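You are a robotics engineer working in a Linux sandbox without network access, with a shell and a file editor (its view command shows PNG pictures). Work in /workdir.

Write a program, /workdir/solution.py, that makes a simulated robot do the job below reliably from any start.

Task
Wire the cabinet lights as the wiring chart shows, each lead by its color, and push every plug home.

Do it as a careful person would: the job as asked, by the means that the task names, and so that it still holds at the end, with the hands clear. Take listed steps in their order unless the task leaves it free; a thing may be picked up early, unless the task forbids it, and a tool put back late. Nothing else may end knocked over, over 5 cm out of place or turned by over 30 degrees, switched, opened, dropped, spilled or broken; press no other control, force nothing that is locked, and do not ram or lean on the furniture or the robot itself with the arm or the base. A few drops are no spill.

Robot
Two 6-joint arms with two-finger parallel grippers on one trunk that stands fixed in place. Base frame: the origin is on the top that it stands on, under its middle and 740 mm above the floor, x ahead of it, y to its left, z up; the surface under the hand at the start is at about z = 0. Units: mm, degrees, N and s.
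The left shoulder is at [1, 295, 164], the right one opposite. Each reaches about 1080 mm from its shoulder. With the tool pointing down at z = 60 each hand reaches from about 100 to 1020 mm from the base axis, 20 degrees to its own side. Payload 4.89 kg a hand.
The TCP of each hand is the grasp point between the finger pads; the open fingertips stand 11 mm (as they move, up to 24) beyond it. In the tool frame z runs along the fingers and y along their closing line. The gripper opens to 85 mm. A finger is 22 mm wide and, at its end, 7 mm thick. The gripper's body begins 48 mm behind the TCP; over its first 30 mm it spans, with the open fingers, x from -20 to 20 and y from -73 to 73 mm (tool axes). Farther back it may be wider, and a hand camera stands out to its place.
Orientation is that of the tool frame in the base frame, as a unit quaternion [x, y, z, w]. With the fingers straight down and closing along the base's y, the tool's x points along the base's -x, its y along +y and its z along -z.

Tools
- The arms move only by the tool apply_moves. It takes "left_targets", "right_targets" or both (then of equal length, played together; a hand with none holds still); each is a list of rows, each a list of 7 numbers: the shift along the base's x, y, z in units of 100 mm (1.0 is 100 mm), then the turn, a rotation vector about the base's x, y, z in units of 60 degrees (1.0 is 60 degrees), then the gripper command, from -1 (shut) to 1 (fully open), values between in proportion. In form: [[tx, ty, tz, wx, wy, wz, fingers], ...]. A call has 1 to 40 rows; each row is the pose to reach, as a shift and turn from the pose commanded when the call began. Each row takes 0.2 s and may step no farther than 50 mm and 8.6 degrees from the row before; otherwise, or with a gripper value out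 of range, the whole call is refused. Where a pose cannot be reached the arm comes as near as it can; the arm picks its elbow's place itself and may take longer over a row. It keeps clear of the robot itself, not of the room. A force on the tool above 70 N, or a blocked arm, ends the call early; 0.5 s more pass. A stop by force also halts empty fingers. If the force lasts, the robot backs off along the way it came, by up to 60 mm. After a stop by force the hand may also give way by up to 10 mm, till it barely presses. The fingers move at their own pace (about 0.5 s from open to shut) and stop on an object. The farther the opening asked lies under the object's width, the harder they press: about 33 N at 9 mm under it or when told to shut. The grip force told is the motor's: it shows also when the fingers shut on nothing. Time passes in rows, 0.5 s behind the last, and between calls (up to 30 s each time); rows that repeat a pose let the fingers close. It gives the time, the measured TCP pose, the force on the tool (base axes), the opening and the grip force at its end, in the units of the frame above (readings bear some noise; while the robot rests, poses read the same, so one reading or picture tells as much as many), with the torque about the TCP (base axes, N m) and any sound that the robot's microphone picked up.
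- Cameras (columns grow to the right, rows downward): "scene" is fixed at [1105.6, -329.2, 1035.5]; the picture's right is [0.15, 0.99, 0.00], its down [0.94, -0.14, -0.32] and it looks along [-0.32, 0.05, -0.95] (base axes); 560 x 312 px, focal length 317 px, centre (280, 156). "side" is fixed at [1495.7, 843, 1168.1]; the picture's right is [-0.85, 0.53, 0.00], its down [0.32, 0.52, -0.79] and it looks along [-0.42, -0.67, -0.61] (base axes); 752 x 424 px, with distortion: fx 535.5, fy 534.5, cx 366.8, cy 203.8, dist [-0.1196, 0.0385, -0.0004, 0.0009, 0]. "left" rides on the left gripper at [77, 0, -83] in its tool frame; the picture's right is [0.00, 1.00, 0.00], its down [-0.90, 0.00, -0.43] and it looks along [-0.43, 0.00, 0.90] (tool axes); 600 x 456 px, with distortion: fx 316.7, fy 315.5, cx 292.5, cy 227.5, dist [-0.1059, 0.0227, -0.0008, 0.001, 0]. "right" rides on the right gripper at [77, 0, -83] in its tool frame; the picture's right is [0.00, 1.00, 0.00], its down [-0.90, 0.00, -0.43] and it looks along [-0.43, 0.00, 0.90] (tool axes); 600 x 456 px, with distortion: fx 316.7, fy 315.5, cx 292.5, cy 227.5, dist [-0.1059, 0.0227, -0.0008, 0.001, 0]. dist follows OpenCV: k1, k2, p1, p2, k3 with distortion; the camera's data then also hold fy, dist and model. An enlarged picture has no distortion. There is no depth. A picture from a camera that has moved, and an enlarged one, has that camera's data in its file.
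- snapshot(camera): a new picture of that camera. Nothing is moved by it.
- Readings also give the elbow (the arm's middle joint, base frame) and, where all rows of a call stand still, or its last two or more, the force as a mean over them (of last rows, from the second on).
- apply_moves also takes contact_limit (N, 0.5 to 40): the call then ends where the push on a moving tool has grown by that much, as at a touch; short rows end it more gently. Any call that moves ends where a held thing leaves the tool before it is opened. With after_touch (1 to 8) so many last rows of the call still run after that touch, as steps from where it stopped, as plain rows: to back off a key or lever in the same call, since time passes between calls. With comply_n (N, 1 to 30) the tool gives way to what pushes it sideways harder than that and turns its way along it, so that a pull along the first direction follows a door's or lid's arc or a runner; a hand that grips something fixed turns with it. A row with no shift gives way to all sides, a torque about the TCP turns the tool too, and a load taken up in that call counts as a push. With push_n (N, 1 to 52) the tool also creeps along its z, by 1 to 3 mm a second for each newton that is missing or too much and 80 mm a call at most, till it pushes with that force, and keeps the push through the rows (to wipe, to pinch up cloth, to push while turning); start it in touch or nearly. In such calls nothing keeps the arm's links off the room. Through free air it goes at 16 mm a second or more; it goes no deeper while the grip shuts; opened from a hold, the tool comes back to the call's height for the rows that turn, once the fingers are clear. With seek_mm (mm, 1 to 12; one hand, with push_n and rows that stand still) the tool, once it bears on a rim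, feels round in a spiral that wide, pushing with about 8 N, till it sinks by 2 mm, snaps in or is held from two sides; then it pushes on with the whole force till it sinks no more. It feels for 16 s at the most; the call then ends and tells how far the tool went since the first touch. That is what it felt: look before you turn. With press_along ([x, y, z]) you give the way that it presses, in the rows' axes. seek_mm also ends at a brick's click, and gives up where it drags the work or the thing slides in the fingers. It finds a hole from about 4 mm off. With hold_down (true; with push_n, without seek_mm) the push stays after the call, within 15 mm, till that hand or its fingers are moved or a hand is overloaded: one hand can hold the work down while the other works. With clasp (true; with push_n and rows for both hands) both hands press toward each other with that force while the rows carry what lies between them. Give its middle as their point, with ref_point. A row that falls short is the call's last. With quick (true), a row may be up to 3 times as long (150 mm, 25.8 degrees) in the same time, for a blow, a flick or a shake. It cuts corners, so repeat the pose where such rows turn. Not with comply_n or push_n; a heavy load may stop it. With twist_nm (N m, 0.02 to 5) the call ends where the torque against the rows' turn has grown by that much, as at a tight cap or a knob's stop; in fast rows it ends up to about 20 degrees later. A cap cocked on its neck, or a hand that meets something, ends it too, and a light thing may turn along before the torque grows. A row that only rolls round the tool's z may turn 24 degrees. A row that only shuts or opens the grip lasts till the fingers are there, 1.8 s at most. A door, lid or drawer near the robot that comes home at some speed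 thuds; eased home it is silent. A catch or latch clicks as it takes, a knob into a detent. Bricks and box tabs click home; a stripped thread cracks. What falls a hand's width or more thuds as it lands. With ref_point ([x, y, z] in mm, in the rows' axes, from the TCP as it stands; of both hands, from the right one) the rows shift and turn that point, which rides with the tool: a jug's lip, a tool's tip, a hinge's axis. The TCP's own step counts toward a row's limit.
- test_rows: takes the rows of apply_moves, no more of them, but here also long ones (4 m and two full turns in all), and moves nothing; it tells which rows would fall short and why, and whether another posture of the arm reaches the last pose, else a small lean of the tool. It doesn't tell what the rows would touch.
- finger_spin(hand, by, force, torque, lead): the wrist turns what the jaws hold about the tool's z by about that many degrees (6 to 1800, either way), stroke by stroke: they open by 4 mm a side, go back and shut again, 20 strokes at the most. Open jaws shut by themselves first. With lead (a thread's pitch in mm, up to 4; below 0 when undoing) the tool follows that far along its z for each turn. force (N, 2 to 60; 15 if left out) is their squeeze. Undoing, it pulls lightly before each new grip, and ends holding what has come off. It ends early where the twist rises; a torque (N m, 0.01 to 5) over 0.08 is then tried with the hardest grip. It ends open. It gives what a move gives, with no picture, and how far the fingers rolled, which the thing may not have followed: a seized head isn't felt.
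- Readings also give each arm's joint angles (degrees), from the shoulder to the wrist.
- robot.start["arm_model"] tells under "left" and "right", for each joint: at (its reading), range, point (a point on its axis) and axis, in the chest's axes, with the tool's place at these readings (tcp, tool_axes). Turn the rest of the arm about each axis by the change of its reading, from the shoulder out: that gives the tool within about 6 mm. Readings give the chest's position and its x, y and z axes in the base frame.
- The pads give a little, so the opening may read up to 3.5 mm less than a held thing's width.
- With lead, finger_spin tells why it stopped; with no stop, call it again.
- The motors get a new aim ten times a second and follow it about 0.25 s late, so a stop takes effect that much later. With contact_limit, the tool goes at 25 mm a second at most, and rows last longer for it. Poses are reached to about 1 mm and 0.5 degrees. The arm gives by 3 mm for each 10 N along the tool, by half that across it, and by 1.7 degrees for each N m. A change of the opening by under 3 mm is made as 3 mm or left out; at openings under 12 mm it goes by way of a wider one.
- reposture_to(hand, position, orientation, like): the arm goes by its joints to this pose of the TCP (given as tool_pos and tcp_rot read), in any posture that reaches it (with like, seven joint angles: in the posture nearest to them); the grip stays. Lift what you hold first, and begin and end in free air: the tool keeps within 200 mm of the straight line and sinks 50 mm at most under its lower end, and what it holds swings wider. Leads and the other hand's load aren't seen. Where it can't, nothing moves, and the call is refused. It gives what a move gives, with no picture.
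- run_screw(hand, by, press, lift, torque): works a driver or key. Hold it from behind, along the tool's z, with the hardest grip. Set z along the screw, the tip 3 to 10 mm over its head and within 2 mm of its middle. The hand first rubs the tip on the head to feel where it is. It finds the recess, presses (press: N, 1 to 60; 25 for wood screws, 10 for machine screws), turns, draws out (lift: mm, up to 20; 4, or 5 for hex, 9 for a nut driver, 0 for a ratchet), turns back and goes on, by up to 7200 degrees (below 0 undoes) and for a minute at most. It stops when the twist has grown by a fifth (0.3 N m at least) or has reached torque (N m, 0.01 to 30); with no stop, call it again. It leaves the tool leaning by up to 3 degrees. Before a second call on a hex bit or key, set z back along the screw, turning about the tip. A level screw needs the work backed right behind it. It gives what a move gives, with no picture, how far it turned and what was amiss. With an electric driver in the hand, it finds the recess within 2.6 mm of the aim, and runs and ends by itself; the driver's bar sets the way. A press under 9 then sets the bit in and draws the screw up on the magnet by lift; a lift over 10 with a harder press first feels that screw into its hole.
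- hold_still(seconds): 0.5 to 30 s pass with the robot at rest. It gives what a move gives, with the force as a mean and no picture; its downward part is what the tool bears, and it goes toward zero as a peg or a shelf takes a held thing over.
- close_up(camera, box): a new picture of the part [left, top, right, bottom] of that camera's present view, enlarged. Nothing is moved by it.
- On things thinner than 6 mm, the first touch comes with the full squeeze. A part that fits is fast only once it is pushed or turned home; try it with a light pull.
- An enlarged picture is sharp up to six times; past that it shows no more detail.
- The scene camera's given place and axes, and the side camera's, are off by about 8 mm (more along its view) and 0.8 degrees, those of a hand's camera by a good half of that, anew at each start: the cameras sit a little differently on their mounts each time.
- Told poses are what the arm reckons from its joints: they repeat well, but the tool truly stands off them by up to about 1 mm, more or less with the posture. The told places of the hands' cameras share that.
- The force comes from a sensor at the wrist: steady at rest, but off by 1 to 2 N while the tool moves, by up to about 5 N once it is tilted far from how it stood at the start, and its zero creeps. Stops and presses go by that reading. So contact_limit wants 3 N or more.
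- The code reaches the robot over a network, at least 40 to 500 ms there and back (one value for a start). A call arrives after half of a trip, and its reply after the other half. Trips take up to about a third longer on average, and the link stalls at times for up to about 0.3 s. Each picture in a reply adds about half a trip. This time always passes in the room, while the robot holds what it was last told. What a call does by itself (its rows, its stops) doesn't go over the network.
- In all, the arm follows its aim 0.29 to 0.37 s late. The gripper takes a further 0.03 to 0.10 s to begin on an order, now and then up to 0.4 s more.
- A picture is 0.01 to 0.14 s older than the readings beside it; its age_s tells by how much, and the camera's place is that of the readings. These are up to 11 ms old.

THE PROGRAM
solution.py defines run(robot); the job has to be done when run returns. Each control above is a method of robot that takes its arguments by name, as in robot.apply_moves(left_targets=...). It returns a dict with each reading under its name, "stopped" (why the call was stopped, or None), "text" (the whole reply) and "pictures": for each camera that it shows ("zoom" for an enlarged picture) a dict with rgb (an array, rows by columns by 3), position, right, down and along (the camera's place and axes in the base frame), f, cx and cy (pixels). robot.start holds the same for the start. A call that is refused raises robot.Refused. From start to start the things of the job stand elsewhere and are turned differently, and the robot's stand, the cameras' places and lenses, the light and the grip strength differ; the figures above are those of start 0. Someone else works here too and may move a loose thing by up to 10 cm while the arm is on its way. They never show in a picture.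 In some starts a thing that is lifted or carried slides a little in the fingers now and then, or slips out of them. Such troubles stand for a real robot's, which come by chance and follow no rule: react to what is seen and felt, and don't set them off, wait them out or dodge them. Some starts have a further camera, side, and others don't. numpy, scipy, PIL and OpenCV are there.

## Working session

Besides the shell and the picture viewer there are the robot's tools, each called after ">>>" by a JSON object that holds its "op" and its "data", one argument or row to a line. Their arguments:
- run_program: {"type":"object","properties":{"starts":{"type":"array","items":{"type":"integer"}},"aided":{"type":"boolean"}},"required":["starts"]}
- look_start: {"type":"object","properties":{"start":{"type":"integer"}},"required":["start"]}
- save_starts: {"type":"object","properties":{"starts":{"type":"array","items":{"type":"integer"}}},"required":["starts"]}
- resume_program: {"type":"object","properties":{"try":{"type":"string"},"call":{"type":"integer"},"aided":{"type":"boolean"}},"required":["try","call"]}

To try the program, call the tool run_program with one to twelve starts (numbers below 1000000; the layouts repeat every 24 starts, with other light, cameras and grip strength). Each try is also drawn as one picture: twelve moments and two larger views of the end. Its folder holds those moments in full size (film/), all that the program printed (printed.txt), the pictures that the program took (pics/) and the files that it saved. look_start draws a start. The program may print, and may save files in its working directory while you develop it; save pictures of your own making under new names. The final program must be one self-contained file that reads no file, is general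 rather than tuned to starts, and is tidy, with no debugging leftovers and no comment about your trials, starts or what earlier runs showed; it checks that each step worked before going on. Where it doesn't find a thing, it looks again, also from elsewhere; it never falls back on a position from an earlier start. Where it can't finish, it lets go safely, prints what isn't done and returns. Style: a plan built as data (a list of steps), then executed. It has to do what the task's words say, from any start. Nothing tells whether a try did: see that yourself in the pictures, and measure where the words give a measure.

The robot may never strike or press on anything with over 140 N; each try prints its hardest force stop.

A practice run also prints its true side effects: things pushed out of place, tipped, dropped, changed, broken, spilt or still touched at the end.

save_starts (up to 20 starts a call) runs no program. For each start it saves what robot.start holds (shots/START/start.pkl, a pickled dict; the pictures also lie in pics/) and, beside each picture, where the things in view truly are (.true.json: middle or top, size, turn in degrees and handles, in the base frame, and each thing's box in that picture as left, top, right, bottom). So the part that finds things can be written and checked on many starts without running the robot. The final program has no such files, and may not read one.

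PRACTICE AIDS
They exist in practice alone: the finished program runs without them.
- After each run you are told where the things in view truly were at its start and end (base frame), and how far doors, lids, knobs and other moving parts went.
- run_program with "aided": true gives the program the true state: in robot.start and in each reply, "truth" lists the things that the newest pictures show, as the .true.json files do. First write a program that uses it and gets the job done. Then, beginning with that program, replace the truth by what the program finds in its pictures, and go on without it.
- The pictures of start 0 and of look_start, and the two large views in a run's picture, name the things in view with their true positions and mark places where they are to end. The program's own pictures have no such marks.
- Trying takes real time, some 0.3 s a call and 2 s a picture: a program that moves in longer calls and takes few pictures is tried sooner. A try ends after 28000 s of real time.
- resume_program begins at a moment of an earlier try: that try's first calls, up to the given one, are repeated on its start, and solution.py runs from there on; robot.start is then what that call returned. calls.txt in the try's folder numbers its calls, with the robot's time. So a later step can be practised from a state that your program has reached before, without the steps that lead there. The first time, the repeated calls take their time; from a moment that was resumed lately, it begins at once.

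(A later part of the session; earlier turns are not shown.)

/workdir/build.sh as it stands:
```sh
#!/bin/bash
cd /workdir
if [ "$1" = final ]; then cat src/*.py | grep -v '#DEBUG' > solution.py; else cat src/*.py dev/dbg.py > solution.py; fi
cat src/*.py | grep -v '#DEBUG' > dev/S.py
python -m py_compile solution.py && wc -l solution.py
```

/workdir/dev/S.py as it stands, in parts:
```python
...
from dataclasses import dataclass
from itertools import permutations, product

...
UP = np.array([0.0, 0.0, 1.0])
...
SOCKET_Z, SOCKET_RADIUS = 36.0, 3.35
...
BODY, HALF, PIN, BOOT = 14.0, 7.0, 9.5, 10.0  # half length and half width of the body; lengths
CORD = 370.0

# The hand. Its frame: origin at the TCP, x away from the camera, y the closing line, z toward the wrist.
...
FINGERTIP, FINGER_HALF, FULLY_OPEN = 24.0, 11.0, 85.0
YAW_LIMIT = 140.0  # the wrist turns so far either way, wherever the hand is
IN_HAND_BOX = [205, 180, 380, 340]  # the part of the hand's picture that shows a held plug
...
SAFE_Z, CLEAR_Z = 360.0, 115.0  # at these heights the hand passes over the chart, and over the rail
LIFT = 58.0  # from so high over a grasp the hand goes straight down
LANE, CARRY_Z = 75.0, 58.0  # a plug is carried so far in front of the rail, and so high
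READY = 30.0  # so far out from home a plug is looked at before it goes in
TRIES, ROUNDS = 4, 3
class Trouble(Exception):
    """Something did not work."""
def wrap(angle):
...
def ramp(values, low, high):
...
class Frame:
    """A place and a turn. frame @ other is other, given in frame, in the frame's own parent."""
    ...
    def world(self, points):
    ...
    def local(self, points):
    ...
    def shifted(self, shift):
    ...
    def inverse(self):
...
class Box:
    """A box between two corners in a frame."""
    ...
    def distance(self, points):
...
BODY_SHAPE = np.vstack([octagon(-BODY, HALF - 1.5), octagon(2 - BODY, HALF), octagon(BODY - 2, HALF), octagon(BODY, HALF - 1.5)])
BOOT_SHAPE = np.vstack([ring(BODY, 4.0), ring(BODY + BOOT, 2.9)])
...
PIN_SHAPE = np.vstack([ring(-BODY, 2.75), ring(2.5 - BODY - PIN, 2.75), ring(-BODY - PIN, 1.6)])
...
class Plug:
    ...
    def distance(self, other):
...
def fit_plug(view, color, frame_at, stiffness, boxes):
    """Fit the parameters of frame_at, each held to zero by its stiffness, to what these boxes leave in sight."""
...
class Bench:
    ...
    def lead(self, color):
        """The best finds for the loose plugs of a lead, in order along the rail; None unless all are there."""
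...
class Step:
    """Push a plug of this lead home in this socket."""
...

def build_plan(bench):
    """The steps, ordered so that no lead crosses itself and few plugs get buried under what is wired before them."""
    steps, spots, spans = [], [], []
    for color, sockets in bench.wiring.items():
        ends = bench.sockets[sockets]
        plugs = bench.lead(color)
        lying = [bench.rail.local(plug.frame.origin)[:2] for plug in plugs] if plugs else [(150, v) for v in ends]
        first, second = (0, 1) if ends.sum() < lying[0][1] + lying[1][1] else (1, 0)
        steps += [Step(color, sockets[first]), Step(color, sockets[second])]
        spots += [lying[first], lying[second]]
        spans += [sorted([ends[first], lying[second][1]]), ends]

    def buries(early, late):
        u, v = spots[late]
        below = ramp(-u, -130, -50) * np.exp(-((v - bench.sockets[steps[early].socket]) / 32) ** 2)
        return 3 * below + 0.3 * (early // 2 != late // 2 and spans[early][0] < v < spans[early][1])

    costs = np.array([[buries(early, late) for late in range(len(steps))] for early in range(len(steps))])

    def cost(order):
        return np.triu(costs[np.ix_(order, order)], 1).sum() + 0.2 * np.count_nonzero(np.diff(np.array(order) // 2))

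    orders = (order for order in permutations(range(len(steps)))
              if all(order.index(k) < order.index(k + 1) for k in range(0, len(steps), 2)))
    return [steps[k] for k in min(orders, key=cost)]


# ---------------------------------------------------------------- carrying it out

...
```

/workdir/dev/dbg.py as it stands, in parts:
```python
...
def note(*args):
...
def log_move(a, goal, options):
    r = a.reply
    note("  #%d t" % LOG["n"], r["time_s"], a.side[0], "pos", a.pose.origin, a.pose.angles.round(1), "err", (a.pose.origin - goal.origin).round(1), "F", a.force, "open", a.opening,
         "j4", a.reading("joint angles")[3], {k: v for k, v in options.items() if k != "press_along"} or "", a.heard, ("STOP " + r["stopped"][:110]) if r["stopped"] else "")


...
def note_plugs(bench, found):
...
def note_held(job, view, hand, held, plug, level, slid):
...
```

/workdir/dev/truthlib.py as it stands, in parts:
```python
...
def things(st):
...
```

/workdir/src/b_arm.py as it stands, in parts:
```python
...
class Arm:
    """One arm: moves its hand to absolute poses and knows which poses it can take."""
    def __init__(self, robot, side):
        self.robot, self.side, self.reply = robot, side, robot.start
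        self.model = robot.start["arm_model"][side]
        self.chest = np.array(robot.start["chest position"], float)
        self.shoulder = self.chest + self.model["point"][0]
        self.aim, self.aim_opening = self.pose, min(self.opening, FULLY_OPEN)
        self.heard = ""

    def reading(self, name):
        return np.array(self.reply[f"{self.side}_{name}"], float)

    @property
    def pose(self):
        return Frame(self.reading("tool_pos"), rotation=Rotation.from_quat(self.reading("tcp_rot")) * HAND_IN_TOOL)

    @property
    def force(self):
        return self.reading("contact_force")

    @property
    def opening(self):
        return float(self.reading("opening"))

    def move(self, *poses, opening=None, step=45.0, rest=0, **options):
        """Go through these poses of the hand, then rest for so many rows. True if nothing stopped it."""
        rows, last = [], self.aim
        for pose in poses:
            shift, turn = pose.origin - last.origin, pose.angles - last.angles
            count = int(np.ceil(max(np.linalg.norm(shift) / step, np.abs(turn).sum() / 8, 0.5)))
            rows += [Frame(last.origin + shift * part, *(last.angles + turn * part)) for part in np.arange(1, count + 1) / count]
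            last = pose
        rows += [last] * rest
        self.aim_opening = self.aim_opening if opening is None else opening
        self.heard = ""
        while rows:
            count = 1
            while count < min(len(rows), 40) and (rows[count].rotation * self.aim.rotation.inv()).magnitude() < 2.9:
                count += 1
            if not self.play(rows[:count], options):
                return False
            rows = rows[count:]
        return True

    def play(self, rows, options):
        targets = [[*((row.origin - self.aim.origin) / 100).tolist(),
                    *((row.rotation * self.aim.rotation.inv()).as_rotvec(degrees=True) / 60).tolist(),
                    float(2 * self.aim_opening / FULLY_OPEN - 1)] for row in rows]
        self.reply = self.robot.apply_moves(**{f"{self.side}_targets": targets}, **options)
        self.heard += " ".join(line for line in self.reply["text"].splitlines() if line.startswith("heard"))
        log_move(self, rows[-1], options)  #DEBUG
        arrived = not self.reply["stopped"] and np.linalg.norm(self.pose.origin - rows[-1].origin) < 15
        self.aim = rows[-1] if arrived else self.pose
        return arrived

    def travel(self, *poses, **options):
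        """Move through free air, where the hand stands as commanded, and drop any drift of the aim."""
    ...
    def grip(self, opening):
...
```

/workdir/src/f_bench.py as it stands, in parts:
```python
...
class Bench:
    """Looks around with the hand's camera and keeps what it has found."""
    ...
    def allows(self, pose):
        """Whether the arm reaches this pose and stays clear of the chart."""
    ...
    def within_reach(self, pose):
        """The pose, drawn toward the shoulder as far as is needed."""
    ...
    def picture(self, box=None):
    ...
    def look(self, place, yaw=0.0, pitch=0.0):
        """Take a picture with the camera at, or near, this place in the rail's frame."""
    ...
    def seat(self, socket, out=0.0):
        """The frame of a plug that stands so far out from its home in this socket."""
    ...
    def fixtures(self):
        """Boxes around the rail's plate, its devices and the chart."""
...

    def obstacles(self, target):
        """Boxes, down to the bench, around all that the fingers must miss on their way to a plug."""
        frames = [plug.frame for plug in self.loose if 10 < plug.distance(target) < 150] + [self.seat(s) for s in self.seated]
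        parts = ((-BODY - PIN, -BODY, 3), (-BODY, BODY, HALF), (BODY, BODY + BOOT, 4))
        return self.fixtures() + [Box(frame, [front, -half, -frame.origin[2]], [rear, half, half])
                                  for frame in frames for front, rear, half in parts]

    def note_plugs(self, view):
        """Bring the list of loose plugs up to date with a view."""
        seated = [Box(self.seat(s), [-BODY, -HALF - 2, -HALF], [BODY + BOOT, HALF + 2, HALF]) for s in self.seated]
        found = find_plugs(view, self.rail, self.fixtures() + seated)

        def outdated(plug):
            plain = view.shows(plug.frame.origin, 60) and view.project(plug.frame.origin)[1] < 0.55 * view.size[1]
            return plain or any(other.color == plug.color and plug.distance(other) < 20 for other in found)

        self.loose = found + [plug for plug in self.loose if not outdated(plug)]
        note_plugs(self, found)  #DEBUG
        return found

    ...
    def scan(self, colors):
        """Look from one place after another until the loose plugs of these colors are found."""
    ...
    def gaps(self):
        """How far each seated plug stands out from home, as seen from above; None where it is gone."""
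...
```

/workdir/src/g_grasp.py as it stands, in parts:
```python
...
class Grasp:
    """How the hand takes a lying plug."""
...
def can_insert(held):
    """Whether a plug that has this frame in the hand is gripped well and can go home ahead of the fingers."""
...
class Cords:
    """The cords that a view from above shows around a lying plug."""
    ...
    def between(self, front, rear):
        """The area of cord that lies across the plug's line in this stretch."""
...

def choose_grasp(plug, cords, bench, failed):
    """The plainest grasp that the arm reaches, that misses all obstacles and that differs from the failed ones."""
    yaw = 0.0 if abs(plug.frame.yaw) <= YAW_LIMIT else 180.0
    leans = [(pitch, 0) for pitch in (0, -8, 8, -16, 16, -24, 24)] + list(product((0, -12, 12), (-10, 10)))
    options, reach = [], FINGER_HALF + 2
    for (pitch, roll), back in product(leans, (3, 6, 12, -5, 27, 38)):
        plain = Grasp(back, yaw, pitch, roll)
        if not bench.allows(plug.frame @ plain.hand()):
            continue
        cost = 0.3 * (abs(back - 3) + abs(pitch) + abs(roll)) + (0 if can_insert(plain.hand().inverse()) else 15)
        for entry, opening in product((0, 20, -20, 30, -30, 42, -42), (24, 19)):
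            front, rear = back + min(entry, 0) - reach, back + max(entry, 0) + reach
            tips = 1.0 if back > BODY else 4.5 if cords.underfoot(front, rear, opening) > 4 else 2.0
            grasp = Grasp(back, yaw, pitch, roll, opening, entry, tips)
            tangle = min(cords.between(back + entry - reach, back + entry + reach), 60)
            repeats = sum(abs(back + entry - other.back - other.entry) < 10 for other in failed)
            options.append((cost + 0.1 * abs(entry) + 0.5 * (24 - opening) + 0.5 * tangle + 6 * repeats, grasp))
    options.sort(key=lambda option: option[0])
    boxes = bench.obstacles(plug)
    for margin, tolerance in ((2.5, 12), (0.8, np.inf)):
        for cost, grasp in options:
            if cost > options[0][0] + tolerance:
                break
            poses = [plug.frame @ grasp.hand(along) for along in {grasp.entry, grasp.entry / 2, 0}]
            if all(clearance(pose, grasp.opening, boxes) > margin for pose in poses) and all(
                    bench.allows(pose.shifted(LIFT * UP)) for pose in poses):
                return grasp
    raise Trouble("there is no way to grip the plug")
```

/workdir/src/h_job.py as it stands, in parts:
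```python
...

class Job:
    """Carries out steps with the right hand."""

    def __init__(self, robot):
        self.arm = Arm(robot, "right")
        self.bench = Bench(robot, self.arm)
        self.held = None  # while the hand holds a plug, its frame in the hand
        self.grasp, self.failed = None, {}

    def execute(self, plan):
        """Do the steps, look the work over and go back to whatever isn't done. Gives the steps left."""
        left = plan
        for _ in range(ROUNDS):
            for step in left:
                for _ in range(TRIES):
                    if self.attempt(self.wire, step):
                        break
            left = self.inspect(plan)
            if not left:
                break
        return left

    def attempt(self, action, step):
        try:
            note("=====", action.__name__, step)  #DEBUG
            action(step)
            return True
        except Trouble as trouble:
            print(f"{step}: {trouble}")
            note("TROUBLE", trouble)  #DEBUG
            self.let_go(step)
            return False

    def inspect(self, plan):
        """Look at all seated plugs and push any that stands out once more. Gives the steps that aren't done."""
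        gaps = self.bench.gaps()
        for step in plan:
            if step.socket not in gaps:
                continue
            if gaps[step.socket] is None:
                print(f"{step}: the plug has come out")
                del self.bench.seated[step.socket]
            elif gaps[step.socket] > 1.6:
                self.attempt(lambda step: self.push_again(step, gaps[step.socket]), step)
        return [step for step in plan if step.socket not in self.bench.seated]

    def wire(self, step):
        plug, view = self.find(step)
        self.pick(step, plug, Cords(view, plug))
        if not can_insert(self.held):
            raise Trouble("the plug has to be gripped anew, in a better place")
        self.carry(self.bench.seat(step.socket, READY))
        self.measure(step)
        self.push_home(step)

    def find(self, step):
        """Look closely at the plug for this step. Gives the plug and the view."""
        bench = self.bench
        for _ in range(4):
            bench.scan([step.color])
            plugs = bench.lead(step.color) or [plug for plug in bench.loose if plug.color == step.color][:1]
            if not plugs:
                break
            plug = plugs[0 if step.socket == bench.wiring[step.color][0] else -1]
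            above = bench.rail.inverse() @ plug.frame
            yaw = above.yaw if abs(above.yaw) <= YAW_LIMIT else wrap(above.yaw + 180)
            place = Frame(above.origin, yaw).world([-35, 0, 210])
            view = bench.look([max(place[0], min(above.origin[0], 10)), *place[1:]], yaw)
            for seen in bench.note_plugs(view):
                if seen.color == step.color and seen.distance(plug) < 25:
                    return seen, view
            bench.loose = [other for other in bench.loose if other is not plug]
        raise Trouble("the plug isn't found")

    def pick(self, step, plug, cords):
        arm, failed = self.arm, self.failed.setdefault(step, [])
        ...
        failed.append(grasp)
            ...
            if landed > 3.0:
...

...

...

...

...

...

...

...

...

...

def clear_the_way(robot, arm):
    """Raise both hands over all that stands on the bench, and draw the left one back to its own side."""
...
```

```bash
cd /workdir && cat runs/011_start22/printed.txt; grep -v "^  #" runs/011_start22/log.txt | grep -v "picture call" | cut -c1-220 | head -120
```

```text
Plan: red lead into SUPPLY; red lead into IN; blue lead into 2; yellow lead into RANGE; yellow lead into 1; blue lead into SINK; green lead into 3; green lead into PANTRY
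yellow lead into 1: the fingers met something on the way down
yellow lead into 1: the fingers met something on the way down
yellow lead into 1: the fingers met something on the way down
yellow lead into 1: the fingers met something on the way down
blue lead into 2: the plug has come out
blue lead into 2: the plug has to be gripped anew, in a better place
blue lead into 2: the lead is caught
blue lead into 2: the plug has to be gripped anew, in a better place
blue lead into 2: the lead is caught
blue lead into 2: the plug has to be gripped anew, in a better place
blue lead into 2: the lead is caught
blue lead into 2: there is no way to grip the plug
All plugs are home.
time 393.7 calls 197
rail 0.8215702176094055 [ 636.9 -525.9    0. ] 0.0
adjusted [ 1.13  4.27 -0.14 -0.19 -0.26 -0.28] [ 642.07 -527.94    0.  ] -0.01 [] 0.05 3
chart {'red': [0, 1], 'yellow': [2, 6], 'blue': [3, 5], 'green': [4, 7]} [ 366.92 -435.33    0.  ] 5.9947865712549016
adjusted [ 4.31  2.63 -0.9  -0.14 -0.22 -0.28] [ 640.13 -524.62    0.  ] 0.01 [] 0.08 4
holes [4, 5, 3] [-154.31  -56.33  -18.54   19.36   57.14  145.59  240.36  334.78]
adjusted [ 4.27  2.67 -1.17 -0.12 -0.2  -0.32] [ 640.   -524.57    0.  ] 0.15 [-154.23  -56.44  -18.6    19.37   57.05  145.14  239.66  334.78] 0.09 4
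  plugs: y[79. 15.]/-35 m0.86 e[0.1 1.  0. ]/-2 | y[127. 593.]/98 m0.63 e[-498.9   51.8    0. ]/-136 | y[139.  89.]/-36 m0.86 e[-0.4  1.9  0. ]/-2 | b[ 26. 331.]/16 m0.93 e[ 1.8 -0.   0. ]/-1 | b[ 51. 238.]/17 m0.92 e[ 1
  plugs: r[  49. -138.]/-11 m0.87 e[ 1.1 -0.1  0. ]/-0 | r[ 68. -44.]/-13 m0.82 e[ 1.  -0.3  0. ]/0 | y[80. 16.]/-38 m0.85 e[ 0.8 -0.8  0. ]/1 | y[139.  92.]/-38 m0.87 e[ 1.2 -0.1  0. ]/-0 | b[ 27. 333.]/14 m0.93 e[ 0.4 
===== wire red lead into SUPPLY
  plugs: r[  48. -138.]/-11 m0.88 e[ 1.2 -0.1  0. ]/0 | r[ 68. -44.]/-13 m0.91 e[ 1.3 -0.2  0. ]/0 | y[80. 17.]/-37 m0.91 e[ 1.1 -0.6  0. ]/-0
Grasp(back=3, yaw=0.0, pitch=0, roll=0, opening=24, entry=0, tips=2.0) plug [  48.46 -138.19    7.  ] -11.387618158603932
  held: nominal [ -3.   0. -19.] shift [-0.49 -0.41  0.  ] pitch 0.0 match 0.949/0.967 true [ 1.34 -0.41  0.1 ]
pressed 6 -1.49 True
===== wire red lead into IN
  plugs: r[ 68. -44.]/-13 m0.87 e[ 1.1 -0.2  0. ]/0 | y[80. 16.]/-37 m0.90 e[ 1.  -0.6  0. ]/0 | y[139.  92.]/-38 m0.89 e[1.4 0.4 0. ]/0
Grasp(back=3, yaw=0.0, pitch=0, roll=0, opening=24, entry=0, tips=2.0) plug [ 67.82 -44.17   7.  ] -13.468092229897275
  held: nominal [ -3.   0. -19.] shift [-0.23 -0.94 -0.01] pitch -5.3 match 0.919/0.944 true [ 0.55 -0.57  0.08]
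pressed 6 -0.76 True
===== wire blue lead into 2
  plugs: y[139.  90.]/-37 m0.89 e[0.8 1.5 0. ]/-1 | b[ 26. 332.]/15 m0.95 e[ 2.  -0.9  0. ]/0 | b[ 51. 239.]/15 m0.93 e[ 1.2 -0.6  0. ]/-0 | b[205. 618.]/47 m0.64 e[-330.4  -65.4    0. ]/-32
Grasp(back=3, yaw=0.0, pitch=0, roll=0, opening=24, entry=0, tips=2.0) plug [ 51.3  238.68   7.  ] 15.361894869422237
  held: nominal [ -3.   0. -19.] shift [ 0.44 -0.09  0.  ] pitch 0.0 match 0.928/0.934 true [ 2.11 -0.06 -0.11]
pressed 6 -0.77 True
===== wire yellow lead into RANGE
  plugs: y[79. 16.]/-37 m0.83 e[2.2 0.7 0. ]/1 | y[138.  91.]/-37 m0.87 e[1.5 0.9 0. ]/-1
Grasp(back=3, yaw=0.0, pitch=0, roll=0, opening=24, entry=0, tips=2.0) plug [138.47  91.42   7.  ] -36.997002842448474
  held: nominal [ -3.  -0. -19.] shift [-0.29 -0.12  0.  ] pitch 0.0 match 0.943/0.945 true [ 1.83 -0.97  0.2 ]
pressed 6 -0.88 True
===== wire yellow lead into 1
  plugs: y[72. 20.]/32 m0.70 e[ 0.2 -1.   0. ]/-1
Grasp(back=3, yaw=0.0, pitch=16, roll=0, opening=24, entry=-20, tips=4.5) plug [72.4  20.12  7.  ] 32.05540979803935
TROUBLE the fingers met something on the way down
===== wire yellow lead into 1
  plugs: y[72. 19.]/33 m0.80 e[ 0.5 -0.3  0. ]/-1 | b[ 53. 281.]/-43 m0.74 e[ 2.3 -1.1  0. ]/3
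Grasp(back=6, yaw=0.0, pitch=0, roll=0, opening=24, entry=-20, tips=4.5) plug [72.48 19.34  7.  ] 32.522133310626636
TROUBLE the fingers met something on the way down
===== wire yellow lead into 1
  plugs: y[72. 19.]/32 m0.77 e[ 1.  -0.6  0. ]/-0 | b[ 53. 281.]/-43 m0.73 e[ 2.7 -1.2  0. ]/3
Grasp(back=6, yaw=0.0, pitch=0, roll=0, opening=24, entry=-20, tips=4.5) plug [71.88 19.31  7.  ] 32.04255477527517
TROUBLE the fingers met something on the way down
===== wire yellow lead into 1
  plugs: y[72. 19.]/36 m0.75 e[ 0.5 -0.1  0. ]/-3 | b[ 53. 281.]/-43 m0.74 e[ 2.5 -1.2  0. ]/3
Grasp(back=6, yaw=0.0, pitch=0, roll=0, opening=24, entry=-20, tips=4.5) plug [71.62 19.2   7.  ] 35.972114153374946
TROUBLE the fingers met something on the way down
===== wire blue lead into SINK
  plugs: b[ 52. 278.]/-40 m0.96 e[0.8 1.  0. ]/-0 | b[199. 622.]/-92 m0.65 e[ 347.6 -135.5    0. ]/52 | g[-36. 435.]/-10 m0.95 e[1.3 0.4 0. ]/0
  plugs: y[65. 20.]/-80 m0.68 e[1.8 8.1 0. ]/113 | b[19. 21.]/31 m0.94 e[1.8 0.7 0. ]/-4 | b[ 52. 279.]/-40 m0.96 e[1.  0.7 0. ]/-0
Grasp(back=3, yaw=0.0, pitch=-8, roll=0, opening=24, entry=0, tips=2.0) plug [ 52.47 278.56   7.  ] -39.778489851953424
  held: nominal [ -2.97  -0.   -20.08] shift [-0.86 -0.32  0.  ] pitch 0.0 match 0.912/0.907 true [ 0.47 -0.96  0.8 ]
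pressed 6 -0.85 True
===== wire green lead into 3
  plugs: y[128. 626.]/-88 m0.66 e[ 384.  -122.6   29. ]/88 | g[-37. 434.]/-9 m0.92 e[1.9 0.6 0. ]/-1 | g[-20. 529.]/-10 m0.95 e[ 1.7 -0.3  0. ]/0
Grasp(back=3, yaw=0.0, pitch=0, roll=0, opening=24, entry=0, tips=2.0) plug [-36.81 434.33   7.  ] -9.101548236124946
  held: nominal [ -3.  -0. -19.] shift [-0.12 -0.37  0.  ] pitch 0.0 match 0.926/0.933 true [ 0.76 -1.05  1.  ]
pressed 6 -0.63 True
===== wire green lead into PANTRY
  plugs: y[127. 593.]/90 m0.70 e[-355.   108.2   29. ]/-90 | y[128. 627.]/-92 m0.70 e[ 390.5 -101.7   29. ]/92 | g[ 95. 320.]/-57 m0.89 e[-0.6  1.7  0. ]/-0
  plugs: g[ 94. 322.]/-56 m0.93 e[1.4 1.3 0. ]/-1
Grasp(back=3, yaw=0.0, pitch=0, roll=0, opening=24, entry=0, tips=2.0) plug [ 93.96 321.8    7.  ] -56.47972553958971
  held: nominal [ -3.   0. -19.] shift [-1.11 -0.59  0.  ] pitch 0.0 match 0.943/0.948 true [ 0.96 -0.15 -0.2 ]
pressed 6 -1.02 True
inspect 0 -0.81 -0.92 0.94
inspect 1 -0.27 -0.6 0.91
inspect 3 9.32 -2.66 0.61
inspect 4 -0.85 0.15 0.97
inspect 5 -0.98 -0.38 0.96
inspect 6 -0.03 0.0 0.92
inspect 7 -0.14 -0.62 0.95
===== wire blue lead into 2
  plugs: y[74. 21.]/38 m0.91 e[-0.2 -1.   0. ]/-0 | b[20. 27.]/16 m0.96 e[ 1.1 -0.6  0. ]/-0
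Grasp(back=-5, yaw=0.0, pitch=12, roll=10, opening=19, entry=0, tips=2.0) plug [19.82 26.82  7.  ] 16.053330313819657
TROUBLE the plug has to be gripped anew, in a better place
===== wire blue lead into 2
  plugs: y[73. 21.]/39 m0.91 e[ 0.3 -1.1  0. ]/0 | b[20. 26.]/14 m0.93 e[ 0.8 -0.2  0. ]/0
Grasp(back=3, yaw=0.0, pitch=0, roll=10, opening=19, entry=0, tips=2.0) plug [20.26 26.47  7.  ] 13.939479995013997
TROUBLE the plug has to be gripped anew, in a better place
===== wire blue lead into 2
  plugs: y[73. 21.]/39 m0.91 e[ 0.3 -1.4  0. ]/0 | b[20. 27.]/14 m0.94 e[ 0.9 -0.6  0. ]/0
Grasp(back=6, yaw=0.0, pitch=12, roll=10, opening=19, entry=0, tips=2.0) plug [20.09 26.91  7.  ] 13.968804375635395
TROUBLE the plug has to be gripped anew, in a better place
===== wire blue lead into 2
  plugs: y[73. 21.]/38 m0.92 e[ 0.3 -1.5  0. ]/1 | b[20. 28.]/12 m0.94 e[ 0.7 -0.6  0. ]/0
TROUBLE there is no way to grip the plug
===== wire yellow lead into 1
  plugs: y[72. 21.]/38 m0.90 e[ 0.9 -1.6  0. ]/1 | b[20. 28.]/12 m0.95 e[ 1.  -0.6  0. ]/-0
Grasp(back=3, yaw=0.0, pitch=0, roll=0, opening=24, entry=0, tips=4.5) plug [72.34 21.08  7.  ] 38.322573245370606
  held: nominal [ -3.    0.  -21.5] shift [ 2.35 -0.33  0.  ] pitch 0.0 match 0.819/0.823 true [ 3.02 -0.92  0.8 ]
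pressed 6 0.4 True
inspect 0 -1.06 -0.63 0.94
inspect 1 -0.41 -0.41 0.92
inspect 2 -0.61 -0.21 0.94
inspect 4 -0.71 1.61 0.92
inspect 5 -0.95 -0.48 0.96
inspect 6 -0.36 -0.16 0.92
inspect 7 -0.1 -0.84 0.95
===== wire blue lead into 2
  plugs: b[28. 19.]/19 m0.91 e[ 0.8 -0.8  0. ]/1
Grasp(back=6, yaw=0.0, pitch=16, roll=0, opening=24, entry=0, tips=2.0) plug [28.01 18.95  7.  ] 19.482019933884363
  held: nominal [ -5.77   0.   -23.61] shift [ 0.54 -0.09  0.  ] pitch 0.0 match 0.930/0.933 true [ 1.59 -0.26 -0.02]
pressed 6 -0.76 True
inspect 0 -0.91 -0.88 0.94
inspect 1 -0.06 -0.42 0.91
inspect 2 -0.38 -0.16 0.93
inspect 3 -0.78 0.12 0.96
inspect 4 -0.57 1.75 0.93
inspect 5 -1.08 -0.39 0.97
inspect 6 -0.05 -0.0 0.92
inspect 7 -0.18 -0.64 0.95
end 393.7
```

```bash
cd /workdir && cat dev/truthlib.py && grep -n -B3 -A6 "pop" runs/011_start22/log.txt | cut -c1-260 && grep -n -B8 -A6 "caught" runs/011_start22/printed.txt | head -5; sed -n '/wire blue lead into 2/,$p' runs/011_start22/log.txt | grep -n -m1 -A14 "back=-5" | cut -c1-260
```

```text
import json,glob,pickle,numpy as np
def things(st):
    out=[]
    for f in sorted(glob.glob(f'/workdir/shots/{st}/pics/*true.json')):
        d=json.load(open(f)); d=d if isinstance(d,list) else d.get('things',d)
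        for t in d:
            c=t.get('centre',t.get('top'))
            if not any(o['name']==t['name'] and o.get('centre',o.get('top'))==c for o in out): out.append(t)
    return out
131-  #88 t 174.6 r pos [ 701.1 -513.5   43.8] [35.9 -0.1  0.1] err [ 0.9 -0.1 15.3] F [3.3 0.1 0.8] open 23.9 j4 95.9 {'contact_limit': 5}  STOP stopped in row 2 (right hand): the force on the tool changed by as much as was asked; the commanded pose now l
132-TROUBLE the fingers met something on the way down
133-  #89 t 176.1 r pos [ 700.8 -513.3   43.4] [35.9 -0.1  0.1] err [-0.3  0.2 -0.4] F [1.8 0.9 0.3] open 20.8 j4 96.1   
134:  #90 t 177.5 r pos [ 699.7 -513.4  114.2] [35.9 -0.1  0.1] err [-1.1 -0.1 -0.8] F [ 0.3  0.5 -0.3] open 20.8 j4 92.4  heard: pop 
135-===== wire blue lead into SINK
136-  #91 t 180.2 r pos [ 723.9 -182.1  133.8] [14.7  0.3  0. ] err [ 0.2  0.  -0.2] F [ 0.3  1.  -0.3] open 85.3 j4 79.0   
137-  picture call 92 snapshot
138-  plugs: b[ 52. 278.]/-40 m0.96 e[0.8 1.  0. ]/-0 | b[199. 622.]/-92 m0.65 e[ 347.6 -135.5    0. ]/52 | g[-36. 435.]/-10 m0.95 e[1.3 0.4 0. ]/0
139-  #93 t 184.7 r pos [ 724.2 -273.2  134.5] [-39.9   0.    0.1] err [ 0.2 -0.1  0.5] F [ 0.   0.6 -0.1] open 85.3 j4 84.5   
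140-  picture call 94 snapshot
1-Plan: red lead into SUPPLY; red lead into IN; blue lead into 2; yellow lead into RANGE; yellow lead into 1; blue lead into SINK; green lead into 3; green lead into PANTRY
2-yellow lead into 1: the fingers met something on the way down
3-yellow lead into 1: the fingers met something on the way down
4-yellow lead into 1: the fingers met something on the way down
5-yellow lead into 1: the fingers met something on the way down
147:Grasp(back=-5, yaw=0.0, pitch=12, roll=10, opening=19, entry=0, tips=2.0) plug [19.82 26.82  7.  ] 16.053330313819657
148-  #137 t 291.3 r pos [ 661.3 -501.4   87.9] [16.4 12.  10. ] err [ 0.4  0.3 -0.4] F [0.2 0.4 1.3] open 18.9 j4 87.9   
149-  #138 t 294.3 r pos [ 660.9 -501.5   30.4] [15.9 12.   9.6] err [0.  0.2 0.1] F [-0.1 -0.5  0.5] open 18.9 j4 91.2 {'contact_limit': 5}  
150-  #139 t 295.4 r pos [ 661.2 -501.6   30.9] [15.8 12.1  9.5] err [0.3 0.1 0.6] F [ 1.3 -0.4  1.9] open 14.7 j4 91.1   
151-TROUBLE the plug has to be gripped anew, in a better place
152-  #140 t 296.8 r pos [ 661.1 -501.4   40.5] [15.9 12.   9.6] err [-93.9  30.3  -1.8] F [ 0.  -0.7 -0.8] open 14.5 j4 90.7 {'contact_limit': 7}  STOP stopped in row 1 (right hand): the force on the tool changed by as much as was asked; the commanded pose no
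153-  #141 t 298.2 r pos [ 661.2 -501.3   31.6] [15.7 12.   9.6] err [0.1 0.1 0.8] F [-0.3 -0.1  0.9] open 14.5 j4 91.1 {'contact_limit': 4}  STOP stopped in row 1 (right hand): the force on the tool changed by as much as was asked; the commanded pose now l
154-  #142 t 299.3 r pos [ 661.2 -501.3   31.6] [15.7 12.   9.6] err [0. 0. 0.] F [-0.8 -0.2  0.1] open 22.1 j4 91.1   
155-  #143 t 300.8 r pos [ 661.2 -501.5  115.3] [15.9 12.2 10. ] err [ 0.  -0.2  0.3] F [ 0.  -0.1 -0.8] open 22.1 j4 85.8   
156-===== wire blue lead into 2
157-  #144 t 302.3 r pos [ 724.1 -486.   134.8] [15.6 -0.2 -0.3] err [ 0.1 -0.1 -0.5] F [ 0.1  0.3 -0.3] open 85.3 j4 87.2   
158-  picture call 145 snapshot
159-  plugs: y[73. 21.]/39 m0.91 e[ 0.3 -1.1  0. ]/0 | b[20. 26.]/14 m0.93 e[ 0.8 -0.2  0. ]/0
160-Grasp(back=3, yaw=0.0, pitch=0, roll=10, opening=19, entry=0, tips=2.0) plug [20.26 26.47  7.  ] 13.939479995013997
161-  #146 t 306.2 r pos [ 664.  -501.3   86.5] [14.1  0.1 10.1] err [-0.  -0.3 -0. ] F [ 0.2 -0.1 -0.8] open 19.1 j4 97.2   
```

```bash
cd /workdir && python - <<'EOF'
import re
def sub(path, old, new):
    s=open(path).read()
    assert s.count(old)==1,(path,old,s.count(old))
    open(path,'w').write(s.replace(old,new))

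sub('src/a_head.py',"from itertools import permutations, product","from itertools import combinations, permutations, product")
sub('src/a_head.py',"CORD = 370.0\n","STIFF = 30.0  # so much of the cord behind the boot is stiff enough to lever a seated plug out\n")

# plan
s=open('src/h_job.py').read()
a=s.index('def build_plan'); b=s.index('# ---------------------------------------------------------------- carrying it out')
s=s[:a]+'''def build_plan(bench):
    """The steps, ordered so that no lead crosses itself and few plugs get buried under what is wired before them."""
    steps, spots = [], []
    for color, sockets in bench.wiring.items():
        steps += [Step(color, socket) for socket in sockets]
        lying = [bench.rail.local(plug.frame.origin)[:2] for plug in bench.lead(color) or []]
        spots += lying or [(150, bench.sockets[socket]) for socket in sockets]
    goals = bench.sockets[[step.socket for step in steps]]

    def harm(early, late):
        (u, v), goal, other_end = spots[late], goals[early], goals[early ^ 1]
        buried = 3 * ramp(-u, -130, -50) * np.exp(-((v - goal) / 32) ** 2)
        if late == early ^ 1:
            return buried + 2 * ((v - goal) * np.sign(other_end - goal) < 20)
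        return buried + 0.3 * ((v - goal) * (v - other_end) < 0)

    count = len(steps)
    harms = np.array([[harm(early, late) for late in range(count)] for early in range(count)])
    orders = np.array(list(permutations(range(count))))
    costs = sum(harms[orders[:, first], orders[:, second]] for first, second in combinations(range(count), 2))
    return [steps[k] for k in orders[np.argmin(costs + 0.2 * np.count_nonzero(np.diff(orders // 2), axis=1))]]


'''+s[b:]
open('src/h_job.py','w').write(s)
EOF
./build.sh && cat > dev/t7.py <<'EOF'
import sys; sys.path.insert(0,'/workdir/dev')
from S import *
from truthlib import things
class B: pass
for st in range(24):
    T=things(st)
    if st==0: print([ (t['name'],t.get('centre',t.get('top')),t.get('yaw')) for t in T])
EOF
python dev/t7.py
```

```text
1183 solution.py
[('red light lead', [834.0, -633.0, 3.0], None), ('red plug', [714.0, -628.0, 7.0], 64.0), ('red plug', [756.0, -542.0, 7.0], 64.0), ('yellow light lead', [873.0, -419.0, 3.0], None), ('yellow plug', [754.0, -435.0, 7.0], 74.0), ('yellow plug', [781.0, -342.0, 7.0], 74.0), ('blue light lead', [916.0, -250.0, 3.0], None), ('blue plug', [798.0, -267.0, 7.0], 74.0), ('blue plug', [824.0, -174.0, 7.0], 74.0), ('green light lead', [844.0, 41.0, 3.0], None), ('green plug', [756.0, -38.0, 7.0], 109.0), ('green plug', [723.0, 52.0, 7.0], 109.0), ('wiring chart', [459.0, -456.0, 133.0], 86.0), ('contents label', [660.0, 195.0, 75.0], 90.0), ('label feeder', [634.0, 195.0, 38.0], 90.0), ('shelf pin tub', [755.0, 135.0, 17.0], 90.0)]
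```

```bash
cd /workdir && ls shots/0 shots/0/pics; python - <<'EOF'
import sys; sys.path.insert(0,'/workdir/dev')
from truthlib import things
for st in (0,1,2,22):
    print(st,[(t['name'],t.get('centre',t.get('top'))) for t in things(st) if 'plug' not in t['name'] and 'lead' not in t['name']])
EOF
ls dev; for d in runs/011*; do echo $d; grep adjusted $d/log.txt | tail -1; done
```

```text
shots/0:
pics
start.pkl

shots/0/pics:
000_left.json
000_left.png
000_left.true.json
000_right.json
000_right.png
000_right.true.json
000_scene.json
000_scene.png
000_scene.true.json
000_side.json
000_side.png
000_side.true.json
0 [('wiring chart', [459.0, -456.0, 133.0]), ('contents label', [660.0, 195.0, 75.0]), ('label feeder', [634.0, 195.0, 38.0]), ('shelf pin tub', [755.0, 135.0, 17.0])]
1 [('wiring chart', [482.0, -428.0, 133.0])]
2 [('wiring chart', [450.0, -528.0, 133.0]), ('contents label', [660.0, 145.0, 75.0]), ('label feeder', [634.0, 145.0, 38.0]), ('shelf pin tub', [755.0, 85.0, 17.0])]
22 [('carton leaflet', [432.0, 493.0, 133.0]), ('wiring chart', [419.0, -426.0, 133.0]), ('parts carton front top flap', [636.0, 410.0, 2.0]), ('parts carton left top flap', [640.0, 375.0, 9.0])]
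S.py
base.py
cal.pkl
cam.py
dbg.py
e1.py
e2.py
e3.py
e4.py
g1.py
g2.py
g3.py
g4.py
m1.png
m2.png
mont.py
s1.py
t.png
t1.py
t2.png
t2.py
t3.py
t4.py
t5.py
t6.py
t7.py
tile.py
truthlib.py
x0.pkl
runs/011_start10
adjusted [ 3.56 -0.81  7.36  0.6  -0.74  0.07] [ 691.68 -424.29    0.  ] -0.01 [-155.    -56.69  -18.85   19.16   57.12  145.12  239.82  334.88] 0.12 4
runs/011_start15
adjusted [-0.15  1.49  4.23 -0.28  0.01  0.16] [ 690.09 -575.73    0.  ] -0.05 [-154.68  -56.77  -18.78   19.19   57.28  145.11  240.01  335.12] 0.11 4
runs/011_start2
adjusted [  0.14   1.43 -15.99  -0.1    0.06   0.15] [ 691.17 -524.14    0.  ] -0.0 [-154.86  -56.96  -18.91   19.09   57.19  145.18  240.15  335.22] 0.08 5
runs/011_start22
adjusted [ 4.27  2.67 -1.17 -0.12 -0.2  -0.32] [ 640.   -524.57    0.  ] 0.15 [-154.23  -56.44  -18.6    19.37   57.05  145.14  239.66  334.78] 0.09 4
runs/011_start23
adjusted [ 3.47 -1.21  2.66 -0.42 -0.45 -0.2 ] [ 789.5  -474.82    0.  ] -0.01 [-154.57  -56.49  -18.53   19.32   57.13  145.58  240.    335.18] 0.16 4
runs/011_start4
adjusted [ 3.13 -0.07  0.2   0.58  0.18 -0.02] [ 741.48 -475.75    0.  ] 0.06 [-154.41  -56.76  -18.84   19.12   57.04  145.03  239.82  334.83] 0.1 4
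runs/011_start6
adjusted [ 5.15  1.66 -0.51  0.04  0.13  0.45] [ 741.78 -475.29    0.  ] 0.01 [-154.9   -56.95  -18.92   19.07   57.1   145.06  239.93  334.97] 0.09 4
runs/011_start9
adjusted [ 0.36 -1.42 -1.89  0.23  0.16 -0.13] [ 791.41 -473.49    0.  ] 0.05 [-154.89  -56.67  -18.83   19.2    57.15  145.    239.61  334.75] 0.12 4
```

```bash
cd /workdir && python - <<'EOF'
def sub(path, old, new):
    s=open(path).read()
    assert s.count(old)==1,(path,old,s.count(old))
    open(path,'w').write(s.replace(old,new))

# ---- bench
s=open('src/f_bench.py').read()
a=s.index('    def obstacles(self, target):'); b=s.index('    def note_plugs(self, view):')
s=s[:a]+'''    def obstacles(self, plugs=(), cords=True):
        """Boxes, down to the bench, around the fixtures, these loose plugs, the seated ones and their cords' stiff ends."""
        parts = ((-BODY - PIN, -BODY, 3), (-BODY, BODY, HALF), (BODY, BODY + BOOT, 4))
        stiff = ((BODY + BOOT, BODY + BOOT + STIFF, 6),) if cords else ()
        pieces = [*product([plug.frame for plug in plugs], parts), *product(map(self.seat, self.seated), parts + stiff)]
        return self.fixtures() + [Box(frame, [front, -half, -frame.origin[2]], [rear, half, half])
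                                  for frame, (front, rear, half) in pieces]

    def overhang(self, frame):
        """How far a plug at this frame has to be drawn away from the rail before it can be lifted."""
        points, boxes = frame.world(np.vstack([PIN_SHAPE, BODY_SHAPE, BOOT_SHAPE])), self.obstacles()
        for out in range(0, 100, 10):
            if min(box.distance(points + out * self.rail.axes[:, 0]).min() for box in boxes) > 4:
                return out
        return 0

'''+s[b:]
open('src/f_bench.py','w').write(s)

# ---- grasp
sub('src/g_grasp.py',"options.append((cost + 0.1 * abs(entry) + 0.5 * (24 - opening) + 0.5 * tangle + 6 * repeats, grasp))",
 "options.append((cost + 0.1 * abs(entry) + 0.5 * (24 - opening) + 0.5 * tangle + 12 * repeats, grasp))")
sub('src/g_grasp.py',"""    boxes = bench.obstacles(plug)
    for margin, tolerance in ((2.5, 12), (0.8, np.inf)):
""","""    neighbors = [other for other in bench.loose if 10 < other.distance(plug) < 150]
    for margin, tolerance, spare_cords in ((2.5, 12, True), (0.8, np.inf, True), (0.8, np.inf, False)):
        boxes = bench.obstacles(neighbors, spare_cords)
""")
sub('src/g_grasp.py','''def choose_grasp(plug, cords, bench, failed):
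    """The plainest grasp that the arm reaches, that misses all obstacles and that differs from the failed ones."""''',
'''def choose_grasp(plug, cords, bench, tried):
    """The plainest grasp that the arm reaches, that misses all obstacles and that differs from those tried."""''')
sub('src/g_grasp.py',"for other in failed)","for other in tried)")

# ---- arm
sub('src/b_arm.py','''        self.heard = ""

    def reading''','''        self.heard = set()  # the sounds since this set was last cleared

    def reading''')
sub('src/b_arm.py','''        self.heard = ""
        while rows:''','''        while rows:''')
sub('src/b_arm.py','''        self.heard += " ".join(line for line in self.reply["text"].splitlines() if line.startswith("heard"))
''','''        sounds = " ".join(line for line in self.reply["text"].splitlines() if line.startswith("heard"))
        self.heard |= {sound for sound in ("snap", "pop") if sound in sounds}
''')
sub('src/b_arm.py','''    @property
    def force(self):
        return self.reading("contact_force")

''','')
sub('dev/dbg.py','"F", a.force,','"F", a.reading("contact_force"),')
sub('dev/dbg.py','or "", a.heard,','or "", " ".join(line for line in r["text"].splitlines() if line.startswith("heard")),')

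s=open('src/h_job.py').read()
a=s.index('class Job:'); b=s.index('def clear_the_way')
s=s[:a]+'''class Job:
    """Carries out steps with the right hand."""

    def __init__(self, robot):
        self.arm = Arm(robot, "right")
        self.bench = Bench(robot, self.arm)
        self.grasp = self.held = None  # the last grasp; while it holds a plug, that plug's frame in the hand
        self.tried = []  # every grasp so far, with its plug
        self.unsure = False  # whether the sockets need looking at

    @property
    def holding(self):
        return self.held is not None and self.arm.opening > (2 * HALF - 3 if self.grasp.back < BODY else 1.0)

    def execute(self, plan):
        """Do the steps, look the work over and go back to whatever isn't done. Gives the steps left."""
        for _ in range(ROUNDS):
            for step, _ in product(plan, range(TRIES)):
                if step.socket not in self.bench.seated:
                    self.attempt(self.wire, step)
                    if self.unsure or "pop" in self.arm.heard:
                        self.inspect()
            home = self.inspect()
            if len(home) == len(plan):
                break
        return [step for step in plan if step.socket not in home]

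    def attempt(self, action, step, *details):
        try:
            note("=====", action.__name__, step)  #DEBUG
            action(step, *details)
        except Trouble as trouble:
            print(f"{step}: {trouble}")
            note("TROUBLE", trouble)  #DEBUG
            self.let_go(step)

    def inspect(self):
        """Look at all seated plugs, and push any that stands out once more. Gives the sockets that were found in order."""
        self.unsure, home = False, []
        self.arm.heard.clear()
        for socket, gap in self.bench.gaps().items():
            step = Step(self.bench.seated[socket], socket)
            if gap is None:
                print(f"{step}: the plug isn't in the socket")
                del self.bench.seated[socket]
            elif gap > 1.6:
                self.attempt(self.push_again, step, gap)
            else:
                home.append(socket)
        return home

    def wire(self, step):
        self.make_room(step)
        self.pick(*self.find(step))
        if not can_insert(self.held):
            raise Trouble("the plug has to be gripped anew, in a better place")
        self.carry(self.bench.seat(step.socket, READY))
        self.measure(step)
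        self.push_home(step)

    def make_room(self, step):
        """Lay aside another lead's plug that would be buried under this step's plug."""
        for plug in self.bench.loose:
            u, v, _ = self.bench.seat(step.socket).local(plug.frame.origin)
            wanted = plug.color != step.color and any(plug is other for other in self.bench.lead(plug.color) or [])
            if wanted and u < 70 and abs(v) < 24 and not self.grasps_tried(plug):
                sight = self.look_at(plug)
                if sight:
                    self.pick(*sight)
                    self.let_go(step)
                return

    def find(self, step):
        """Look closely at the plug for this step. Gives the plug and the view."""
        bench = self.bench
        for _ in range(4):
            bench.scan([step.color])
            plugs = bench.lead(step.color) or [plug for plug in bench.loose if plug.color == step.color][:1]
            if not plugs:
                break
            sight = self.look_at(plugs[0 if step.socket == bench.wiring[step.color][0] else -1])
            if sight:
                return sight
        raise Trouble("the plug isn't found")

    def look_at(self, plug):
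        """Look at a plug from close above. Gives the plug and the view, or None if it isn't there."""
        bench = self.bench
        above = bench.rail.inverse() @ plug.frame
        yaw = above.yaw if abs(above.yaw) <= YAW_LIMIT else wrap(above.yaw + 180)
        place = Frame(above.origin, yaw).world([-35, 0, 210])
        view = bench.look([max(place[0], min(above.origin[0], 10)), *place[1:]], yaw)
        for seen in bench.note_plugs(view):
            if seen.color == plug.color and seen.distance(plug) < 25:
                return seen, view
        bench.forget(plug)
        return None

    def grasps_tried(self, plug):
        return [grasp for other, grasp in self.tried if other.color == plug.color and other.distance(plug) < 15]

    def pick(self, plug, view):
        arm, cords = self.arm, Cords(view, plug)
        self.grasp = grasp = choose_grasp(plug, cords, self.bench, self.grasps_tried(plug))
        note(grasp, "plug", self.bench.rail.local(plug.frame.origin), plug.frame.yaw)  #DEBUG
        self.tried.append((plug, grasp))
        entry, pose = plug.frame @ grasp.hand(grasp.entry), plug.frame @ grasp.hand()
        if not arm.travel(entry.shifted(LIFT * UP), opening=grasp.opening):
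            raise Trouble("the hand didn't get over the plug")
        if not arm.move(entry, contact_limit=5):
            landed = arm.pose.origin[2] - entry.origin[2]
            if landed > 3.0:
                raise Trouble("the fingers met something on the way down")
            entry, pose = (frame.shifted((max(landed, 0) + 0.7) * UP) for frame in (entry, pose))
            arm.move(entry)
        if grasp.entry and not arm.move(pose, contact_limit=5):
            raise Trouble("the fingers met something beside the plug")
        self.shut(pose.inverse() @ plug.frame)
        self.bench.forget(plug)
        if grasp.back > BODY or cords.between(-BODY - PIN - 3, grasp.back + max(grasp.entry, 0) + FINGER_HALF) > 10:
            self.tow(self.bench.within_reach(pose.shifted(plug.frame.axes @ [30, 0, 2])))

    def shut(self, held):
        """Shut the fingers on a plug that has this frame in the hand."""
        self.arm.grip(0)
        low, high = (2 * HALF - 1.6, 2 * HALF + 1.3) if self.grasp.back < BODY else (1.0, 10.0)
        if not low < self.arm.opening < high:
            raise Trouble(f"the fingers shut to {self.arm.opening:.1f} mm")
        self.held = held

    def tow(self, *poses):
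        """Move with the plug in the hand, heedful of its cord."""
        arrived = self.arm.travel(*poses, contact_limit=7)
        if not self.holding:
            raise Trouble("the plug slipped out")
        if not arrived:
            raise Trouble("the lead is caught")

    def carry(self, goal):
        """Bring the held plug to a frame, on a lane in front of the rail."""
        rail, hand, now = self.bench.rail, self.held.inverse(), self.arm.aim @ self.held
        start, end, out = rail.inverse() @ now, rail.inverse() @ goal, self.bench.overhang(now)
        (u, v, z), (goal_u, goal_v, _) = start.origin + [out, 0, 0], end.origin
        path = [Frame([u, v, z + 2], rotation=start.rotation)] if out else []
        path.append(Frame([u, v, CARRY_Z], rotation=start.rotation))
        if u < LANE:
            path.append(Frame([LANE, v, CARRY_Z], rotation=start.rotation))
        path.append(Frame([max(goal_u, LANE), goal_v, CARRY_Z], rotation=end.rotation))
        self.tow(*[self.bench.within_reach(rail @ frame @ hand) for frame in path], goal @ hand)

    def measure(self, step):
        """See how the plug sits in the fingers."""
        hand, held = self.arm.pose, self.held
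        view = self.bench.picture(IN_HAND_BOX)
        pads = [Box(hand, [-FINGER_HALF, min(ys), -FINGERTIP], [FINGER_HALF, max(ys), 20])
                for ys in ((HALF - 0.7, 22), (0.7 - HALF, -22))]
        boxes = pads + self.bench.fixtures()
        level = fit_plug(view, step.color, lambda x: hand @ held @ Frame([*x, 0]), [0, 0], boxes)
        slid = fit_plug(view, step.color, lambda x: level.frame @ Frame(x[:3], pitch=3 * x[3]), [0, 0, 0.1, 0.1], boxes)
        plug = slid if slid.match > level.match + 0.025 else level
        measured = hand.inverse() @ plug.frame
        note_held(self, view, hand, held, plug, level, slid)  #DEBUG
        if plug.match < 0.7 or not can_insert(measured):
            raise Trouble("the plug has shifted in the fingers")
        self.held = measured

    def hand_at(self, step, out):
        return self.bench.seat(step.socket, out) @ self.held.inverse()

    def gap(self, step):
        """How far the held plug stands out from home."""
        return self.bench.seat(step.socket).local(self.arm.pose.world(self.held.origin))[0]

    def push_home(self, step):
        """Lead the pin into the socket, feeling for the hole if it meets the rim, and seat the plug."""
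        arm = self.arm
        arm.heard.discard("snap")
        arm.move(self.hand_at(step, PIN + 5), self.hand_at(step, 3.5), contact_limit=28)
        if self.holding and self.gap(step) > PIN - 2.2:
            note("seek", self.gap(step))  #DEBUG
            arm.move(self.hand_at(step, self.gap(step)))
            arm.move(rest=2, push_n=10, seek_mm=6, press_along=(-self.bench.rail.axes[:, 0]).tolist())
            arm.aim = arm.pose
            if self.gap(step) > PIN - 2.2:
                raise Trouble("the pin didn't find the socket")
            self.held = arm.pose.inverse() @ self.bench.seat(step.socket, self.gap(step))
        self.press(step)

    def press(self, step):
        """Push the plug, whose pin is in its socket, until it snaps home; then leave it."""
        for depth in (6, 9):
            if self.holding:
                self.arm.move(self.hand_at(step, -depth), contact_limit=35)
            note("pressed", depth, round(self.gap(step), 2), self.arm.heard)  #DEBUG
            if "snap" in self.arm.heard:
                break
        snapped = "snap" in self.arm.heard
        if self.holding and self.gap(step) > (3.0 if snapped else 1.2):
            raise Trouble("the plug didn't go home")
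        self.bench.seated[step.socket] = step.color
        self.unsure = not (snapped and self.holding)
        self.arm.move(self.hand_at(step, self.gap(step) - 0.5))
        self.release()

    def push_again(self, step, gap):
        """Grip a plug that stands out of its socket and seat it."""
        self.grasp = Grasp(back=4, opening=22)
        pose = self.bench.seat(step.socket, gap) @ self.grasp.hand()
        self.arm.travel(pose.shifted(40 * UP), opening=self.grasp.opening)
        if not self.arm.move(pose, contact_limit=5):
            raise Trouble("the fingers met something on the way down")
        del self.bench.seated[step.socket]
        self.shut(self.grasp.hand().inverse())
        self.arm.heard.discard("snap")
        self.press(step)

    def release(self):
        """Open the fingers a little, if they are shut, and rise clear of everything."""
        if self.arm.aim_opening < 2 * HALF:
            self.arm.grip(min(self.grasp.opening, 22))
        self.held = None
        pose = self.arm.pose
        up = pose.shifted(max(CLEAR_Z - pose.origin[2], 0) * UP)
        self.arm.travel(pose.shifted(min(25, up.origin[2] - pose.origin[2]) * UP), self.bench.within_reach(up))

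    def let_go(self, step):
        """Lay a held plug down where it is easy to take again, and take the hand away."""
        if self.holding:
            if self.gap(step) < READY - 3 and self.arm.pose.world(self.held.origin)[2] > SOCKET_Z - 10:
                self.arm.move(self.arm.pose.shifted(self.bench.rail.axes[:, 0] * READY), contact_limit=20)
            try:
                self.carry(self.free_spot(step).shifted(12 * UP))
            except Trouble as trouble:
                print(f"{step}: {trouble}")
        if self.holding:
            down = self.grasp.hand().origin[2] + HALF + 0.5 - self.arm.aim.origin[2]
            self.arm.move(self.arm.aim.shifted(down * UP), contact_limit=4)
            self.bench.loose.append(Plug(step.color, self.arm.pose @ self.held, 0.9))
        self.release()

    def free_spot(self, step):
        """A frame on the bench for the held plug: in easy reach, clear of other plugs, pin toward the rail."""
        bench, hand = self.bench, self.grasp.hand()
        now = bench.rail.inverse() @ self.arm.pose @ self.held
        heading = np.sign(now.yaw) * (185 - YAW_LIMIT) if self.grasp.yaw else 0.0
        taken = [plug.frame.world([x, 0, 0]) for plug in bench.loose for x in (-20, 0, 30, 60)]
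        taken += [bench.seat(socket, out).origin for socket in bench.seated for out in (0, 30, 60, 90)]
        spots = [bench.rail @ Frame([u, v, HALF], heading) for u in (65, 90, 115) for v in now.origin[1] + np.arange(-120, 121, 15)
                 if bench.sockets[0] < v < bench.sockets[-1] + 100]

        def cost(spot):
            room = min([np.linalg.norm((spot.origin - point)[:2]) for point in taken] + [55])
            ways = np.linalg.norm(spot.origin - [bench.rail.world(now.origin), bench.seat(step.socket).origin], axis=1)
            return 0.1 * ways.sum() - room

        for spot in sorted(spots, key=cost):
            if bench.allows((spot @ hand).shifted(LIFT * UP)) and bench.allows((spot @ Grasp().hand()).shifted(LIFT * UP)):
                return spot
        raise Trouble("there is no free spot for the plug")


'''+s[b:]
open('src/h_job.py','w').write(s)
EOF
```

```text
(no output)
```

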